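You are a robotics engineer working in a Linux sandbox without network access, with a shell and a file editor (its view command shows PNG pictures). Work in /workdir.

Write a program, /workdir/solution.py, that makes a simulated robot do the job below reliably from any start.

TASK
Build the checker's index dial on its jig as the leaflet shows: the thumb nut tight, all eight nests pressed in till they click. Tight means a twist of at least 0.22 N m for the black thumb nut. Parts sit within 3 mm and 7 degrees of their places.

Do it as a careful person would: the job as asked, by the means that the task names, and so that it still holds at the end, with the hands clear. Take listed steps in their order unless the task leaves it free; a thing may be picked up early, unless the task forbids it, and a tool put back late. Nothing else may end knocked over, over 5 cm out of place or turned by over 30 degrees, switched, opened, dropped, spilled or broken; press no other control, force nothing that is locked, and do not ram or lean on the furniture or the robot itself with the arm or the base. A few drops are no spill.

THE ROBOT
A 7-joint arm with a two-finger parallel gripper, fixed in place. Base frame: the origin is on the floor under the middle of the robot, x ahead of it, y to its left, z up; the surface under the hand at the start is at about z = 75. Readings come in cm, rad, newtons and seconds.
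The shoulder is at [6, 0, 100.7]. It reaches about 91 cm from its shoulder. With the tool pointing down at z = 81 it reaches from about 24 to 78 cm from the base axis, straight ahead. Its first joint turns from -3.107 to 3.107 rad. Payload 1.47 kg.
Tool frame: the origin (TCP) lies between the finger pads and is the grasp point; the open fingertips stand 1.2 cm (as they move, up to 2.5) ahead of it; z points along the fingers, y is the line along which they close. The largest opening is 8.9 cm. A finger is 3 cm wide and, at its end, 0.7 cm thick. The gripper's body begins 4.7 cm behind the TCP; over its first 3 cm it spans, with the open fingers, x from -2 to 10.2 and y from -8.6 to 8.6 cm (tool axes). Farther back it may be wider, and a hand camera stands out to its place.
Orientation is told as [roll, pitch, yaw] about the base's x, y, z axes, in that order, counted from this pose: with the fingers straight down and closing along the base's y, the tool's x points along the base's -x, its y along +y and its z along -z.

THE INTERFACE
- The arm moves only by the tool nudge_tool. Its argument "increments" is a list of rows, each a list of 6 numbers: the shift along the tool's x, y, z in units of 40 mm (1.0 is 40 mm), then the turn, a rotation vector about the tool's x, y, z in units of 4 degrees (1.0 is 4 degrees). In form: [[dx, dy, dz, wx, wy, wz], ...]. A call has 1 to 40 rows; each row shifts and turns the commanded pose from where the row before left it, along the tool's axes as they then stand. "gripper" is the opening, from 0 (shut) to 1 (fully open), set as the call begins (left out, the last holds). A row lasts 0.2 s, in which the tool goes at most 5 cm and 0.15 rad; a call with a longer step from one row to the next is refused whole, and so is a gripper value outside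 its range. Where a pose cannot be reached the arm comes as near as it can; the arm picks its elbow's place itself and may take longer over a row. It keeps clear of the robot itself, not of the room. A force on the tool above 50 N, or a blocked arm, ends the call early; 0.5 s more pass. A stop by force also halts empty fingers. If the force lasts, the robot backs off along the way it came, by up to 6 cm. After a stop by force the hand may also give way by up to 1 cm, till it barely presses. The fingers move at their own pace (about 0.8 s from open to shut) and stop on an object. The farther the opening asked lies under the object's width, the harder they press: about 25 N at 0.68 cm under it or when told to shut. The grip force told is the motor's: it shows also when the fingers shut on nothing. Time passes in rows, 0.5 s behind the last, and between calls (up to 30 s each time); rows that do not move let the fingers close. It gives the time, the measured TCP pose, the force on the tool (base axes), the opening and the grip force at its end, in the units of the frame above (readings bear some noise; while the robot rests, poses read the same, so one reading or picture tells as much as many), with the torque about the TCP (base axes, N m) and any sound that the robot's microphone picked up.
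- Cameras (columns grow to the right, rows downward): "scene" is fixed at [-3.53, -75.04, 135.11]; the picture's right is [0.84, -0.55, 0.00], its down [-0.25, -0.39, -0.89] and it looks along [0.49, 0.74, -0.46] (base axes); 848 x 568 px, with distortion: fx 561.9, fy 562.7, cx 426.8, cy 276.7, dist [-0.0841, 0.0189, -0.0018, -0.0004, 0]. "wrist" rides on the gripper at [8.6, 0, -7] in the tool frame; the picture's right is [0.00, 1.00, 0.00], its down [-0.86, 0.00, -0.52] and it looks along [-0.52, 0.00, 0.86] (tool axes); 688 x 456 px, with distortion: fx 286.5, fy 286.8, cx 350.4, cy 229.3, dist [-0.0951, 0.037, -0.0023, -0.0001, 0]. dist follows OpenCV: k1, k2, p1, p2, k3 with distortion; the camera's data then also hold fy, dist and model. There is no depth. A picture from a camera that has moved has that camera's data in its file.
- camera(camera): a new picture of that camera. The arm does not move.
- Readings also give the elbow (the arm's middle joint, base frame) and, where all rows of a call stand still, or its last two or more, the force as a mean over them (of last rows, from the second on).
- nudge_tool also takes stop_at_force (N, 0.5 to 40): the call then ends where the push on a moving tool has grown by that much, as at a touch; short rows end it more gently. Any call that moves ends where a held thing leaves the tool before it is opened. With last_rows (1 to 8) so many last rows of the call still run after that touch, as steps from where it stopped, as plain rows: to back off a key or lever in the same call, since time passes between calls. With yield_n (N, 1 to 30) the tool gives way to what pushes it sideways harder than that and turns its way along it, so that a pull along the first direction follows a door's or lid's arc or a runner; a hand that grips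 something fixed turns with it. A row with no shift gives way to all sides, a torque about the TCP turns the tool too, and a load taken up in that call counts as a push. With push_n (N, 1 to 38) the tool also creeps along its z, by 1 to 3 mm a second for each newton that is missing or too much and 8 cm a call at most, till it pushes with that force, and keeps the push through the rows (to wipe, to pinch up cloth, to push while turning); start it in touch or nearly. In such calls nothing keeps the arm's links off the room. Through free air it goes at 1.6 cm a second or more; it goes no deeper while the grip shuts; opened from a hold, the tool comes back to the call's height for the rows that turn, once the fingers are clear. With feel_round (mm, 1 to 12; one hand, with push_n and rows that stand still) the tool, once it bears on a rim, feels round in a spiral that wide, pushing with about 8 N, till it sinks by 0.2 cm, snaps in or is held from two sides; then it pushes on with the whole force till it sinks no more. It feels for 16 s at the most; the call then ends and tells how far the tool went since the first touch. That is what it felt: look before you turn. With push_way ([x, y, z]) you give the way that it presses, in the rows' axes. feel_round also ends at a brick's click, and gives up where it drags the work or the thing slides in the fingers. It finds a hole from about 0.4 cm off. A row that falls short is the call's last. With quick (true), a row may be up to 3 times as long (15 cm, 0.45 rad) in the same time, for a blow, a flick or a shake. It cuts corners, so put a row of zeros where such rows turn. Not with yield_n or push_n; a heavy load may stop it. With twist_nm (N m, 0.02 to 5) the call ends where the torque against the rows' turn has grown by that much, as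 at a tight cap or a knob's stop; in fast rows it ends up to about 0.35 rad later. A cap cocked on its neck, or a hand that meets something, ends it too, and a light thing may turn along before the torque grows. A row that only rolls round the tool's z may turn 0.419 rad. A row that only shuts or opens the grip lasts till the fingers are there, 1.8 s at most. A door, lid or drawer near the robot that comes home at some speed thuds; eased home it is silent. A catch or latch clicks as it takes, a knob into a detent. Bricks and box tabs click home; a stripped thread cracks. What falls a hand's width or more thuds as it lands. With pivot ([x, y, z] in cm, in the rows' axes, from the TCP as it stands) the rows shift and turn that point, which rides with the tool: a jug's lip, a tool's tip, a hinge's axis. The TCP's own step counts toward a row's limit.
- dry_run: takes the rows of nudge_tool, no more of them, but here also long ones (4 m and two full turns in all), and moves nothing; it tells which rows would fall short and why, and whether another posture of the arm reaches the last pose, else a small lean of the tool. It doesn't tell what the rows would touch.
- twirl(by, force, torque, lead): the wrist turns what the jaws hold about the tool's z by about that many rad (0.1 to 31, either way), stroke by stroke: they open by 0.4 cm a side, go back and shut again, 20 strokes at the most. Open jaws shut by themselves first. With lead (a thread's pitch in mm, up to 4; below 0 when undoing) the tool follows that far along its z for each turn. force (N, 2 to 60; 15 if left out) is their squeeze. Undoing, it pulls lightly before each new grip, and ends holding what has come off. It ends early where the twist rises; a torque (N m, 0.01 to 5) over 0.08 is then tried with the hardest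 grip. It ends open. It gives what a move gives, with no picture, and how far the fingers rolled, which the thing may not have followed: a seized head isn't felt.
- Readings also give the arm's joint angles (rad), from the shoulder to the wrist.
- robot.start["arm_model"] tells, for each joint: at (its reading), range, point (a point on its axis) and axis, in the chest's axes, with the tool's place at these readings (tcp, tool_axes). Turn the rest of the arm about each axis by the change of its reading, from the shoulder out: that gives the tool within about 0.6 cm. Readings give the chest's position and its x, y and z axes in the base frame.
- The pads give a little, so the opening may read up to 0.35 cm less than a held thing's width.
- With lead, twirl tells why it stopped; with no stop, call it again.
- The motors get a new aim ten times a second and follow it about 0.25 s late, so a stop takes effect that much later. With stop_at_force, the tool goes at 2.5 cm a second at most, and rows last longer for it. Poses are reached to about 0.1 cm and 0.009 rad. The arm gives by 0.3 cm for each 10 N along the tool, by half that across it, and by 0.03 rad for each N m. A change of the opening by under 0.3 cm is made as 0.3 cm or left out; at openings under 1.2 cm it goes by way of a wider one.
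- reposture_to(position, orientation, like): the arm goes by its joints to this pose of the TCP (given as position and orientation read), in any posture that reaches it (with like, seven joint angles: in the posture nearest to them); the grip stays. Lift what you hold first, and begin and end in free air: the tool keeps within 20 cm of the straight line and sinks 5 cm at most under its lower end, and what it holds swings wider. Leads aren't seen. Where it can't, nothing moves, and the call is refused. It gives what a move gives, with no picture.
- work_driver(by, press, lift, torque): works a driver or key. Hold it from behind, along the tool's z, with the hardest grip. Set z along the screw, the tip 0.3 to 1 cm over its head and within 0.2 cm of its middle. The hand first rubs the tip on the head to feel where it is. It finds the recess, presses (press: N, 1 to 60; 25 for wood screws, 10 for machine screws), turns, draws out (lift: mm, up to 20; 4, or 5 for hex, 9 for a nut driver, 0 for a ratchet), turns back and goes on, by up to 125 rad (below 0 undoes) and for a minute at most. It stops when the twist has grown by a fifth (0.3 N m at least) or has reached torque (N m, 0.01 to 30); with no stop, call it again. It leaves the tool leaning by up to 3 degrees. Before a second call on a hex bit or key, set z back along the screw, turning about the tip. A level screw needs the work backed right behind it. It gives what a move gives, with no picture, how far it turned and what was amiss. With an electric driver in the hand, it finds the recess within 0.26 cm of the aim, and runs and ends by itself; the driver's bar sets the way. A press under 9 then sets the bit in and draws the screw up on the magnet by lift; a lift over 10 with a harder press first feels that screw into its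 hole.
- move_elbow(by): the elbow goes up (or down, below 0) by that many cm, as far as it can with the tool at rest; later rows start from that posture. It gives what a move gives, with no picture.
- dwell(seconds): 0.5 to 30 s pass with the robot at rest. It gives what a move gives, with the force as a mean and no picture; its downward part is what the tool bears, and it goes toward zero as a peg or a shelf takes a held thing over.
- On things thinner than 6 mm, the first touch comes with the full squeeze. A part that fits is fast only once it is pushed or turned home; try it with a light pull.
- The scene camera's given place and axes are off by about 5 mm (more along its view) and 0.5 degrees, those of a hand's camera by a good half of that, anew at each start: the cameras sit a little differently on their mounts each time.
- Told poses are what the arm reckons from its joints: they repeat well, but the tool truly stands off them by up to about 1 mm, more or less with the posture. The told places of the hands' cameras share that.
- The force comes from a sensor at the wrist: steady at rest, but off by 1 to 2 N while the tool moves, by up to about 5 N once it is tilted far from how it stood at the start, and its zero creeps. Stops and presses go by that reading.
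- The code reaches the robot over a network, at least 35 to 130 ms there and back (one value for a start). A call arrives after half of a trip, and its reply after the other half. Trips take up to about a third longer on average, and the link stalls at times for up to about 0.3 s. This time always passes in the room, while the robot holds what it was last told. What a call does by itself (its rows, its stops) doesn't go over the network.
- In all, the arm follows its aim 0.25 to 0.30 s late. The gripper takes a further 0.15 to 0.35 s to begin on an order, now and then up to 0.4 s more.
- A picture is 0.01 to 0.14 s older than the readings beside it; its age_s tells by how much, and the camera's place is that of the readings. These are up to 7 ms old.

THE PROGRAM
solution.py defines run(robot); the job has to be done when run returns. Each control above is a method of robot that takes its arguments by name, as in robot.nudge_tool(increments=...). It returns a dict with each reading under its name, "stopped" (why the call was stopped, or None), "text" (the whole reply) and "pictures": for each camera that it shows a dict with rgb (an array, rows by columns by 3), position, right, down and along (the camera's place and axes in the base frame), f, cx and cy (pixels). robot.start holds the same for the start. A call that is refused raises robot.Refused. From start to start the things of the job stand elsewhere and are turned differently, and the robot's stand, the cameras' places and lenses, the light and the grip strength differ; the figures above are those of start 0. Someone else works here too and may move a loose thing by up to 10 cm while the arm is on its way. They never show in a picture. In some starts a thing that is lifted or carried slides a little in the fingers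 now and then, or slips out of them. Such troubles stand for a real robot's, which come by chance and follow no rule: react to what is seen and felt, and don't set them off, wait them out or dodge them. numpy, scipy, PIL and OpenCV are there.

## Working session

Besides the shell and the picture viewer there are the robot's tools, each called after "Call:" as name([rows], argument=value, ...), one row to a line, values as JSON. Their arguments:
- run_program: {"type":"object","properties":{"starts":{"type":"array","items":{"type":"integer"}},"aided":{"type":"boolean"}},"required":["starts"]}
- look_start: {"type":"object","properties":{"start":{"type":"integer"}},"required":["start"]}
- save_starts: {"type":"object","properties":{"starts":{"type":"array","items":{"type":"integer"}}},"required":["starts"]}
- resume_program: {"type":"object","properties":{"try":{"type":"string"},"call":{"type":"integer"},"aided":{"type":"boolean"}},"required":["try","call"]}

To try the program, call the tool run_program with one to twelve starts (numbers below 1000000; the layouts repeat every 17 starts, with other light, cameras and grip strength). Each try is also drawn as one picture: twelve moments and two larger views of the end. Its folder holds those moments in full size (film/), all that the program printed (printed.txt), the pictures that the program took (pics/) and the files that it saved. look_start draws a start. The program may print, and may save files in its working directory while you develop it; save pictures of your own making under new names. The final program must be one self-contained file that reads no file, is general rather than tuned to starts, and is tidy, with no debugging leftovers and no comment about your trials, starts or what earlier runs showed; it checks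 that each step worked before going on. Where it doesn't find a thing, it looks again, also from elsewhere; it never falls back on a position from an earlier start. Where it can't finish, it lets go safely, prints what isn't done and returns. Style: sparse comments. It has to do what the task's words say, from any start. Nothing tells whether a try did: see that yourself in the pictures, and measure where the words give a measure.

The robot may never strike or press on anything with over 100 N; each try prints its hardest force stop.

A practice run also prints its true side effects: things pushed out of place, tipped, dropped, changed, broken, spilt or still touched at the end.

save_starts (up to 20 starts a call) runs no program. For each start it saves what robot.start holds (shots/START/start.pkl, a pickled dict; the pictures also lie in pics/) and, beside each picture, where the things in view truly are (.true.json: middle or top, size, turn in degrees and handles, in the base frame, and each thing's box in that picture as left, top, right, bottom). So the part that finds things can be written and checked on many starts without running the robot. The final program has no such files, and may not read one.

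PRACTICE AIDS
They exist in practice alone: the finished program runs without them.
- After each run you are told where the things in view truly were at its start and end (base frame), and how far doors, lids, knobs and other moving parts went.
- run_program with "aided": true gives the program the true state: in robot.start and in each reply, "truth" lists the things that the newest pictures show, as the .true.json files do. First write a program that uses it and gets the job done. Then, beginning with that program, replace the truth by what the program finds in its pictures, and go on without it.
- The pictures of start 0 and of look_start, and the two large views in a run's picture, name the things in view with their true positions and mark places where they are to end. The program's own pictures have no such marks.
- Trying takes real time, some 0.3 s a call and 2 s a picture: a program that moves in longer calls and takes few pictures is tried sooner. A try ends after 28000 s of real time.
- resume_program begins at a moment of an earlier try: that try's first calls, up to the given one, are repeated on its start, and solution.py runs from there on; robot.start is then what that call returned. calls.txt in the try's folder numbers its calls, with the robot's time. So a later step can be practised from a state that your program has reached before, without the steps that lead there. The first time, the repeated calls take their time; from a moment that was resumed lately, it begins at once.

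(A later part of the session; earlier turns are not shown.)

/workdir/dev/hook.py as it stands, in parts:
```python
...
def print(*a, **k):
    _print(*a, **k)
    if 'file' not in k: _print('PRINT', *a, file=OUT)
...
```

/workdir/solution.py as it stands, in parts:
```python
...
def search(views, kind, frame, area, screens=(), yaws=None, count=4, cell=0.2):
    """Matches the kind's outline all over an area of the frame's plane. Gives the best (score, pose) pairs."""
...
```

```bash
cd /workdir && cat dev/src/g_job.py
```

```text
# ---------------------------------------------------------------- the job

@dataclass
class Step:
    title: str
    kind: Kind
    place: np.ndarray           # in the jig's frame
    entry: float                # how far over its place the part may first touch


STEPS = [Step('thrust ring on the spindle', THRUST_RING, pose(z=2.0), 7.5),
         Step('hub on the key', HUB, pose(z=3.0), 6.5),
         *[Step(f'dowel {n} in the hub', DOWEL, pose(x, 0, 3.0), 2.4)
           for n, x in ((1, -DOWEL_CIRCLE), (2, DOWEL_CIRCLE))],
         Step('dial on the dowels', DIAL, pose(z=5.4), 4.1),
         Step('clamp ring on the dial', CLAMP_RING, pose(z=7.6), 1.9),
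         Step('thumb nut tight', NUT, pose(z=8.6), 0.9),
         *[Step(f'nest {n} clicked in', NEST, pose(*place, 5.4), 0.8) for n, place in enumerate(NEST_PLACES, 1)],
         Step('gate on the post', GATE, pose(POST, 0, 7.8), 2.2)]
LEANS = rad([0, -8, 8, -16, 16, -24, 24, 32, 40])
CARRY = BENCH + 13


def persist(title, action, mend=lambda: False):
    """Tries the action till it works. Between the attempts mend is called, which may find the work done."""
    for attempt in range(8):
        try:
            if not (attempt and mend()):
                action()
            return
        except Trouble as trouble:
            print(f'{title}: {trouble}')
    raise GiveUp(f'{title} failed again and again')


class Job(Station):
    def __init__(self, robot):
        super().__init__(Arm(robot))
        self.left = list(STEPS)
        self.origin = None          # the held thing as it stood before
        self.astray = False         # whether the present step's part may be anywhere

    def build(self):
        persist('finding the parts', lambda: self.survey(self.wanted(), self.find_jig()))
        while self.left:
            step, self.astray, self.arm.sounds = self.left[0], False, ''
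            persist(step.title, lambda: self.mount(step), lambda: self.recover(step))
            self.left.pop(0)

    def stand_down(self):
        """Lets go of whatever is held and takes the hand away from the work."""
        try:
            self.put_back()
            if self.fixed:
                self.travel(self.rest())
        except (Trouble, self.arm.robot.Refused):
            if self.holding():
                self.lower(BENCH)
                self.release()

    def wanted(self):
        kinds = [step.kind for step in self.left] + [TRAY, BLOCK]
        order = TRAY, DIAL, HUB, THRUST_RING, GATE, BLOCK, DOWEL, NEST, CLAMP_RING, NUT
        return {kind: kinds.count(kind) for kind in order if kind in kinds}

    def place_of(self, step):
        if step.kind is NEST:
            dial = next(thing.T for thing in self.fixed if thing.kind is DIAL)
            return self.jig @ pose(yaw=yaw_of(inv(self.jig) @ dial)) @ step.place
        return self.jig @ step.place

    def recover(self, step):
        """Frees the hand and finds the parts anew. True if the step's part turns out to sit at its place."""
        kind, place = step.kind, self.place_of(step)
        self.put_back()
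        if self.astray and kind is not NUT and self.confirm(step):
            return True
        before = [thing.T for thing in self.loose if thing.kind is kind and not thing.stray]
        views = self.survey(self.wanted())
        if self.astray:
            new = [thing for thing in self.loose if thing.kind is kind and kind is not DOWEL
                   and all(distance(thing.T, T) > 0.7 for T in before)]
            merit = 0
            if len(new) == 1:
                self.loose.remove(new[0])
                merit, thing = self.inspect(kind, new[0].T)
            if merit < 0.45:
                hooks = [apply(place, kind.middle + z * UP) for z in np.arange(0.8, step.entry + 1, 2)]
                thing = self.find_stray(kind, views, hooks)
            self.loose += [thing] if thing else []
        return False

    def mount(self, step):
        things = [thing for thing in self.loose if thing.kind is step.kind]
        for thing in sorted(things, key=lambda thing: (not thing.stray, distance(thing.T, self.jig))):
            place = self.take(thing, self.place_of(step))
            if self.held:
                break
        else:
            self.astray = True
            raise Trouble(f'no {step.kind.name} is in sight')
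        self.arm.sounds = ''
        if step.kind is NUT:
            self.screw_on(place)
        else:
            self.insert(place, step.entry)
        self.release()
        if not self.confirm(step):
            raise Trouble('the part is not at its place')

    # -- taking

    def take(self, thing, place):
        """Picks the thing up in a grip that suits the place. Gives the pose that it is to have there."""
        for _ in range(5):
            if thing.stray and self.times_found(thing) > 2:
                way = None
            elif thing.lies and thing.kind is not DOWEL:
                way = choose_turn(thing, self.free_spots(thing), self.solids(but=thing))
            else:
                (cost, state, target), thing.T = self.direct_way(thing, thing.T, place)
                if cost < np.inf:
                    self.pick(thing, state)
                    return target
                way = None
            thing = self.shift(thing, *way or self.way_closer(thing, place))
        raise Trouble('the part cannot be taken')

    def direct_way(self, thing, T, place):
        """The best grasp for the thing at that pose, and the pose, which for a lying dowel tells its upper end."""
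        kind, solids = thing.kind, self.solids(but=thing)
        if Thing(kind, T).lies:
            ends = Thing(kind, T), Thing(kind, flipped(kind, T))
            ways = [(choose_grasp(end, place, solids, lying_grasps(end)), end.T) for end in ends]
            return min(ways, key=lambda way: way[0][0])
        leans = {NUT: LEANS[:1], DOWEL: LEANS}.get(kind, LEANS[:7])
        return choose_grasp(Thing(kind, T), place, solids, upright_grasps(kind, leans)), T

    def free_spots(self, thing):
        """Spots on the bench with room for the thing, in easy reach; the best first."""
        spots = plane_grid(self.jig, (-38, 42, -13, 7), 0, 3.0).reshape(-1, 3)
        room = np.min([solid.gap(spots + 0.5 * UP) for solid in self.solids(but=thing)], axis=0) - thing.kind.radius
        stretch = np.maximum(np.abs(norm((spots - SHOULDER)[:, :2], axis=1) - 45) - 10, 0)
        order = np.argsort(0.02 * norm(spots - thing.middle, axis=1) + 0.5 * stretch - np.minimum(room, 5))
        return spots[order[room[order] > 1]][:20]

    def way_closer(self, thing, place):
        """A grasp and a free spot for a thing that is too far off or lies awkwardly."""
        kind, solids, spots = thing.kind, self.solids(but=thing), self.free_spots(thing)
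        attitude, grasps = np.eye(4), odd_grasps(thing, solids, self.random)
        if thing.lies:
            attitude[:3, :3] = (pose(pitch=np.pi / 2) if kind is DOWEL else thing.T)[:3, :3]
            attitude[2, 3] = 0.3 - apply(attitude, kind.rims[:, :3])[:, 2].min()
        elif not thing.stray:
            grasps = [*upright_grasps(kind, LEANS), *grasps]
        for spot, yaw in product(spots[::2], rad([0, 90, 180, 270])):
            cost, state, spot = choose_grasp(thing, pose(*spot, yaw_of(self.jig) + yaw) @ attitude, solids, grasps)
            if cost < np.inf and (choose_turn(Thing(kind, spot), spots, solids) if thing.lies and kind is not DOWEL
                                  else self.direct_way(thing, spot, place)[0][0] < np.inf):
                return state, spot
        raise Trouble('there is no room for the hand')

    def shift(self, thing, state, spot):
        """Moves the thing to the spot and looks how it has come to rest there."""
        self.pick(thing, state)
        if not self.held:
            raise Trouble('the part is not where it was')
        self.set_down(spot)
        merit, thing = self.inspect(thing.kind, spot)
        if merit < 0.33:
            raise Trouble('the part is not where it was set down')
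        self.loose.append(thing)
        return thing

    def pick(self, thing, state):
        """Takes the thing and lifts it. Nothing is held after reaching for a dowel that is no longer there."""
        arm, kind = self.arm, thing.kind
        grasp = inv(thing.T) @ tool_pose(state)
        width = span(kind, grasp)
        self.set_jaws(width + PLAY)
        self.travel(above(state, HOVER))
        if not thing.stray:
            self.sight(thing)
        state = state_of(thing.T @ grasp)
        reached = arm.move(above(state, 4.5)) and arm.move(state, 0.3, stop_at_force=5)
        if reached and kind is DOWEL and thing.lies:
            reached = arm.move(above(state, -0.5), 0.05, stop_at_force=4)
        if not reached:
            if not thing.stray or arm.state[2] > state[2] + 0.25:
                raise Trouble('the fingers met something')
            arm.move(above(arm.aim, 0.1))
        arm.grip(width - 0.8)
        if kind is DOWEL and arm.gap < 0.3:
            self.release()
            self.astray |= thing.stray
            self.loose.remove(thing)
            return
        T, share, screens = thing.T, 1, self.screens()
        hidden = any(s.hides(apply(arm.tool, arm.lens), apply(T, kind.level * UP)) for s in screens)
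        if not (hidden or thing.stray or kind is DOWEL):
            views, spread = [arm.picture()], (0.1, 0.1, 0, 0, 0, 0.05 * bool(kind.period))
            twists = rad([0, -4, 4] if kind is GATE else [0])
            T, share = best_of(fit(views, kind, T @ pose(yaw=yaw), spread, (6, 3, 2), screens) for yaw in twists)
        if abs(arm.gap - width) > 0.4 or share < 0.4:
            raise Trouble('the fingers did not close on the part')
        self.loose.remove(thing)
        self.held, self.origin, self.astray = Thing(kind, inv(arm.tool) @ T), replace(thing, T=T), True
        self.held.T[1, 3] -= self.held.middle[1]
        if kind is NUT and norm((T - self.jig)[:2, 3]) < 0.6:
            self.unscrew()
        if not (arm.move(above(arm.aim, 2.5), 0.5, stop_at_force=20) and arm.move(above(arm.aim, HOVER - 2.5), 2)):
            raise Trouble('the part could not be lifted')

    def sight(self, thing):
        """Takes a close picture of the thing and corrects its pose."""
        views, screens = [self.arm.picture()], self.screens()
        base = thing
        if thing.kind is DOWEL:
            base = next(other for other in self.loose if other.kind is BLOCK)
        kind, half = base.kind, base.kind.radius + 1.5
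        yaws = rad([-6, 0, 6] if kind.period else [0])
        guesses = [base.T, search(views, kind, base.T, (-half, half, -half, half), screens, yaws, 1, 0.1)[0][1]]
        spread = 0.4, 0.4, 0, 0, 0, 0.08 * bool(kind.period)
        T, share = best_of(fit(views, kind, guess, spread, (6, 4, 3, 2), screens) for guess in guesses)
        if share < 0.55 or kind is DIAL and abs(yaw_of(inv(T) @ dial_by_its_dowel_holes(views, T))) > 0.1:
            raise Trouble('the part is not where it was')
        thing.T, base.T = T @ inv(base.T) @ thing.T, T

    def check_grip(self):
        """Looks at the held thing and follows it if it has slid in the fingers."""
        arm = self.arm
        if not self.holding():
            raise Trouble('the part slipped out of the fingers')
        if tilt_of(arm.tool @ self.held.T) > rad(5):
            return
        T, share = pose_in_hand(arm.picture(), self.held.kind, arm.tool @ self.held.T)
        if share > 0.5:
            self.held.T = inv(arm.tool) @ T
            self.held.T[1, 3] = 0

    # -- setting

    def goal_for(self, place):
        return state_of(place @ inv(self.held.T))

    def hover(self, place, least=CARRY):
        self.travel(above(self.goal_for(place), max(least - place[2, 3], HOVER)))
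        self.check_grip()
        return self.goal_for(place)

    def insert(self, place, entry):
        lowest = self.goal_for(place)[2] + self.held.kind.drop
        for _ in range(3):
            goal = self.hover(place)
            self.arm.move(above(goal, entry + 0.6), 2)
            if self.slide_home(goal, max(lowest - goal[2], 0) if self.held.kind.drop else 0):
                return
            self.draw_out()
        raise Trouble('the part does not go in')

    def lower(self, height):
        self.arm.move(np.r_[self.arm.aim[:2], height, self.arm.aim[3:]], 0.1, stop_at_force=6)

    def slide_home(self, goal, drop):
        """Lowers the held thing till it is that far over its seat, and feels for the way in wherever it catches."""
        arm = self.arm
        for _ in range(3):
            start = arm.state[2]
            self.lower(goal[2] + (drop or -0.7))
            if self.holding() and arm.state[2] > goal[2] + drop + 0.2:
                arm.press(14, feel_round=4)
            off = arm.state - goal
            if not self.holding() or norm(off[:2]) > 0.6:
                return False
            if off[2] < drop + 0.2:
                return off[2] > -1.0
            if arm.state[2] > start - 0.3:
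                return False
        return False

    def touch(self, kind, place, entry):
        """Lowers the shut fingertips on the part's top. Gives how far over its seat they meet it."""
        arm = self.arm
        self.set_jaws(0)
        top = raised(place, kind.level + fingertip(0))
        tools = [top @ tool_pose([0, 0, 0, yaw, 0, 0]) @ pose(offset)
                 for yaw in rad(np.arange(0, 360, 15)) for offset in kind.offsets]
        cost, states = awkwardness(tools, 0, self.solids())
        goal = states[np.argmin(cost + 0.2 * effort(states, arm.aim))]
        self.travel(above(goal, HOVER))
        arm.move(above(goal, entry + 0.7), 2)
        self.lower(goal[2] - 0.8)
        return arm.state[2] - goal[2]

    def click_in(self, place):
        """Presses on the nest till it clicks."""
        arm = self.arm
        if -0.3 < self.touch(NEST, place, 0.8) < 0.7:
            for push in (24, 35):
                if 'snap' not in arm.sounds:
                    arm.press(push)
        self.draw_out()
        self.set_jaws(FULL_OPENING)

    def draw_out(self):
        """Raises the hand straight up, clear of the spindle."""
        arm = self.arm
        lowest = apply(arm.tool, self.riding_points())[:, 2].min()
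        if lowest < CARRY - 1:
            arm.move(above(arm.aim, 3), 0.5)
            arm.move(above(arm.aim, max(CARRY - lowest - 3, 0)), 1.5)

    def start_thread(self, place):
        """Sets the nut on the thread and turns it without letting go, till it withstands a light pull."""
        arm = self.arm
        for aside in ((0, 0), (0.2, 0), (-0.2, 0), (0, 0.2), (0, -0.2)):
            turn = azimuth(place[:3, 3]) + rad(300) - self.goal_for(place)[3]
            goal = self.hover(place @ pose(yaw=turn))
            goal[:2] += arm.tool[:2, :2] @ aside
            arm.move(above(goal, 1.6), 2)
            arm.move(above(goal, 0.3), 0.06, stop_at_force=4)
            arm.screw(rad(200), 5)
            arm.move(above(arm.aim, 0.15), 0.1)
            low = arm.state[2]
            arm.move(above(arm.aim, 0.6), 0.05, stop_at_force=5)
            if self.holding() and arm.state[2] < low + 0.2:
                return
            self.draw_out()
        raise Trouble('the nut does not take the thread')

    def screw_on(self, place):
        """Turns the nut down till it has twice withstood the firm torque, or the least one if the fingers slip."""
        arm = self.arm
        self.start_thread(place)
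        self.held = None
        arm.grip(NUT.width + PLAY)
        turned = tight = 0
        for torque in [FIRM_TORQUE] * 6 + [LEAST_TORQUE] * 2:
            self.lower(place[2, 3] + NUT.band[0] + fingertip(NUT.width) + 0.3)
            arm.twirl(12, torque)
            turned += arm.reply['fingers rolled']
            tight += 'torque asked' in (arm.reply['stopped'] or '')
            if tight == 2 or arm.gap < 1:
                break
        if tight < 2:
            raise Trouble('the nut does not come tight')
        if turned < 15:
            raise Trouble('the nut has jammed on the thread')

    def unscrew(self):
        for _ in range(5):
            self.arm.twirl(-12, 1.0)
            if self.holding() and self.arm.gap < NUT.width + 0.3:
                return
        self.held = None
        raise Trouble('the nut does not come off')

    def release(self):
        if self.held:
            self.arm.grip(span(self.held.kind, inv(self.held.T)) + PLAY)
        self.held = None
        self.arm.move(above(self.arm.aim, 3), 1)
        self.arm.move(above(self.arm.aim, 5))

    def set_down(self, spot):
        goal = self.hover(spot, BENCH)
        self.arm.move(above(goal, 2.5), 2)
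        self.arm.move(above(goal, -0.4), 0.12, stop_at_force=4)
        self.release()

    def put_back(self):
        """Frees the hand: what it holds goes back to where it came from."""
        if self.holding():
            self.draw_out()
            self.set_down(self.origin.T)
            self.loose.append(self.origin)
            self.astray = self.origin.stray
        else:
            self.held = None
            self.arm.grip(min(self.arm.gap + PLAY, FULL_OPENING))
            self.draw_out()

    def confirm(self, step):
        """Checks that the part sits at its place: a dowel by touch, a nest by its click, and all in a picture."""
        kind, place = step.kind, self.place_of(step)
        if kind is NEST and 'snap' not in self.arm.sounds:
            self.click_in(place)
        if kind is DOWEL:
            there = abs(self.touch(DOWEL, place, 2.4)) < 0.35
            self.draw_out()
        else:
            there = self.seen_in_place(step) and (kind is not NEST or 'snap' in self.arm.sounds)
        if there:
            self.fixed.append(Thing(kind, self.place_of(step)))
        return there

    def seen_in_place(self, step):
        kind, points = step.kind, apply(self.place_of(step), step.kind.top[:, :3])
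        screens = [s.grown(-0.05) for thing in self.fixed for s in thing.solids()]
        view = self.arm.picture()
        for again in range(3):
            if again or view.sees(points, screens).mean() < 0.6:
                eye = view.T[:3, 3]
                view = self.look(points.mean(0), 20, lambda v: v.sees(points, screens).mean()
                                 * min(norm(v.T[:3, 3] - eye) / 15, 1) ** bool(again)) or view
            if kind in (NUT, NEST):
                self.follow_dial(view, screens)
            place, spread = self.place_of(step), (0.03, 0.03, 0.3, 0, 0, 0.03 * bool(kind.period))
            T, share = fit([view], kind, place, spread, (5, 3, 2), screens)
            # Only its colour tells the thrust ring from the bare flange under it.
            coloured_right = kind is not THRUST_RING or has_colour(face_colour([view], kind, T, screens), kind.colour)
            if share > 0.55 and coloured_right and norm((T - place)[:2, 3]) < 0.5 and -0.65 < (T - place)[2, 3] < 0.4:
                return True
        return False

    def follow_dial(self, view, screens):
        """The dial has some play on its dowels: its nests and its empty holes tell how it is turned now."""
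        dial, *nests = [thing for thing in self.fixed if thing.kind in (DIAL, NEST)]
        outline = np.vstack([circle(8.5, 0.78, n=72), *[circle(1.3, 2, *p, n=18) for p in NEST_PLACES[:len(nests)]],
                             *[circle(1.0, 0.78, *p, n=14, hole=True) for p in NEST_PLACES[len(nests) + 1:]]])
        T, share = best_of(fit([view], replace(DIAL, outline=outline), self.jig @ pose(z=5.4, yaw=yaw),
                               (0.05, 0.05, 0, 0, 0, 0.02), (6, 3, 2), screens) for yaw in rad([0, -2.5, 2.5]))
        if share > 0.6:
            dial.T = T
            for nest, place in zip(nests, NEST_PLACES):
                nest.T = T @ pose(*place)


def run(robot):
    job = Job(robot)
    try:
        job.build()
    except (GiveUp, robot.Refused) as reason:
        print(f'Stopping: {reason}')
    finally:
        job.stand_down()
        print('Not done: ' + '; '.join(step.title for step in job.left) if job.left else 'The index dial is built.')
```

View /workdir/dev/o.png

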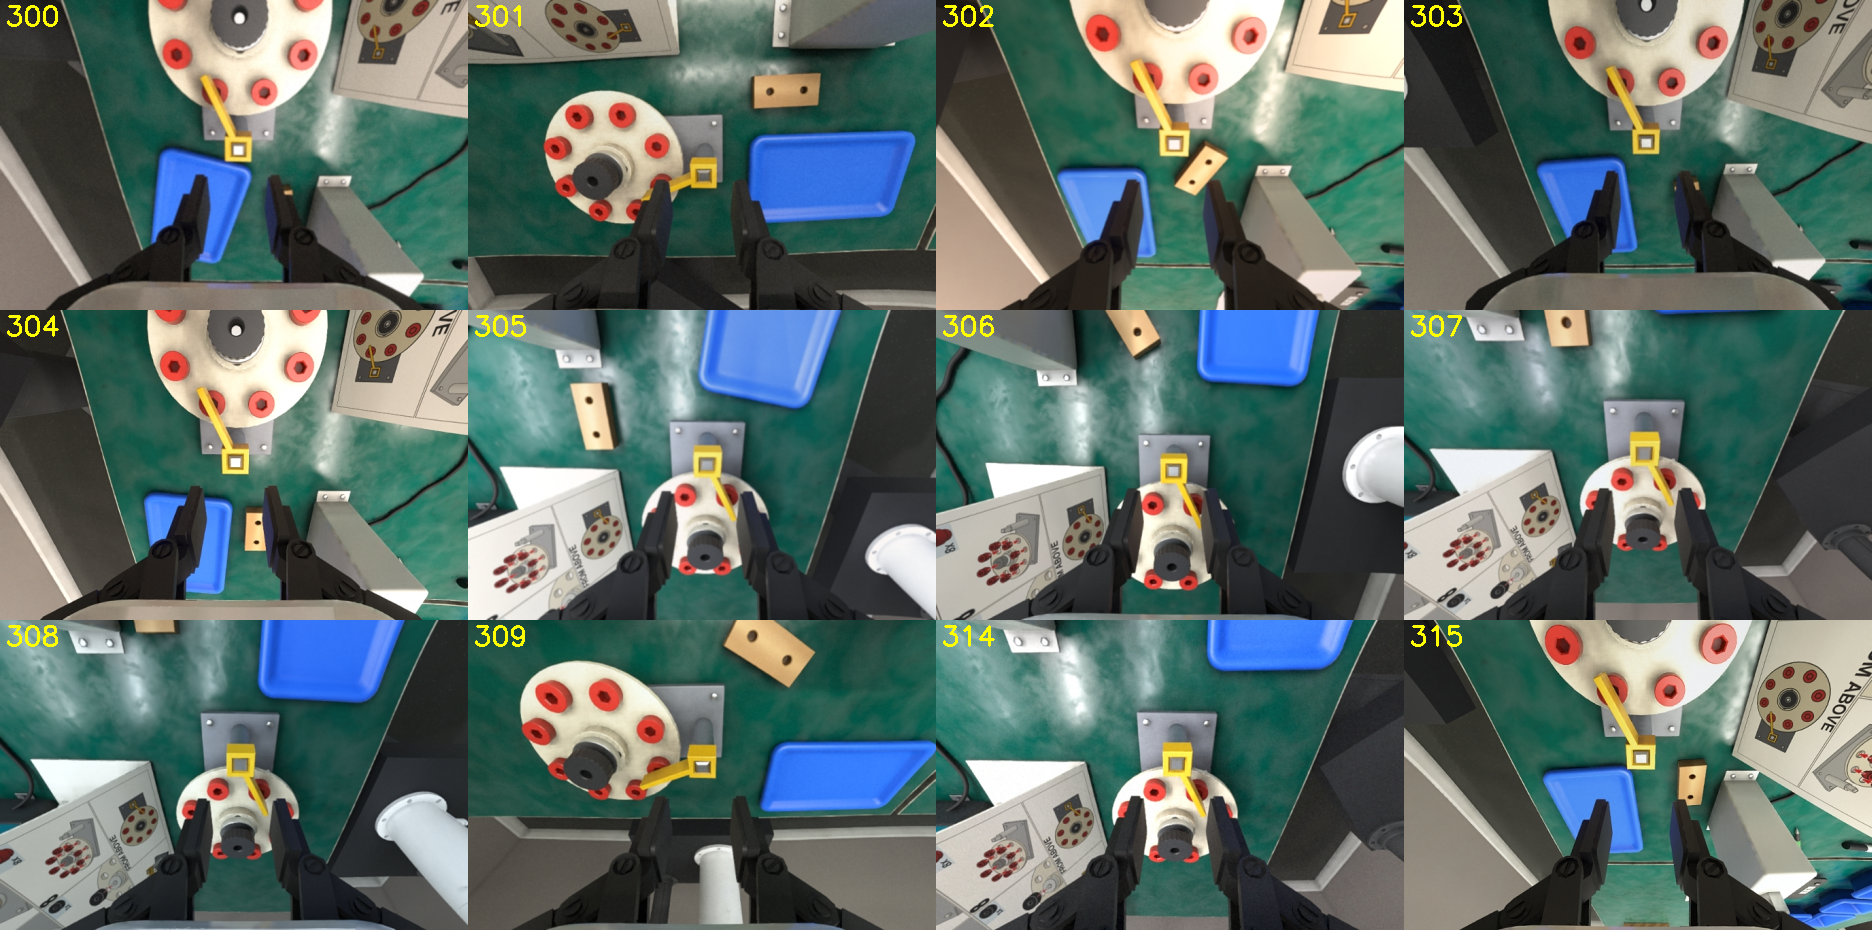

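```bash
cd /workdir && cmp solution.py dev/final_v3.py && ls runs/057_start304/pics | tail -8; ls runs/057_start304/film | tail; python - <<'E'
import glob,re,cv2,numpy as np
f=sorted(glob.glob('/workdir/runs/057_start304/pics/*_wrist.png'),key=lambda p:int(re.search(r'(\d+)_wrist',p)[1]))[-6:]
ims=[cv2.resize(cv2.imread(p),None,fx=.8,fy=.8,interpolation=cv2.INTER_AREA) for p in f]
cv2.imwrite('/workdir/dev/o.png',np.vstack([np.hstack(ims[:3]),np.hstack(ims[3:])]))
E
python -c "
for s in [310,311,312,313,316,40004,51237,62881,73019,84550,95123,123456]: print(s,s%17,end='; ')"
```

```text
608_wrist.json
608_wrist.png
612_wrist.json
612_wrist.png
624_wrist.json
624_wrist.png
631_wrist.json
631_wrist.png
02_56s.png
03_118s.png
04_168s.png
05_241s.png
06_298s.png
07_416s.png
08_683s.png
09_890s.png
10_989s.png
11_1126s.png
310 4; 311 5; 312 6; 313 7; 316 10; 40004 3; 51237 16; 62881 15; 73019 4; 84550 9; 95123 8; 123456 2; 
```

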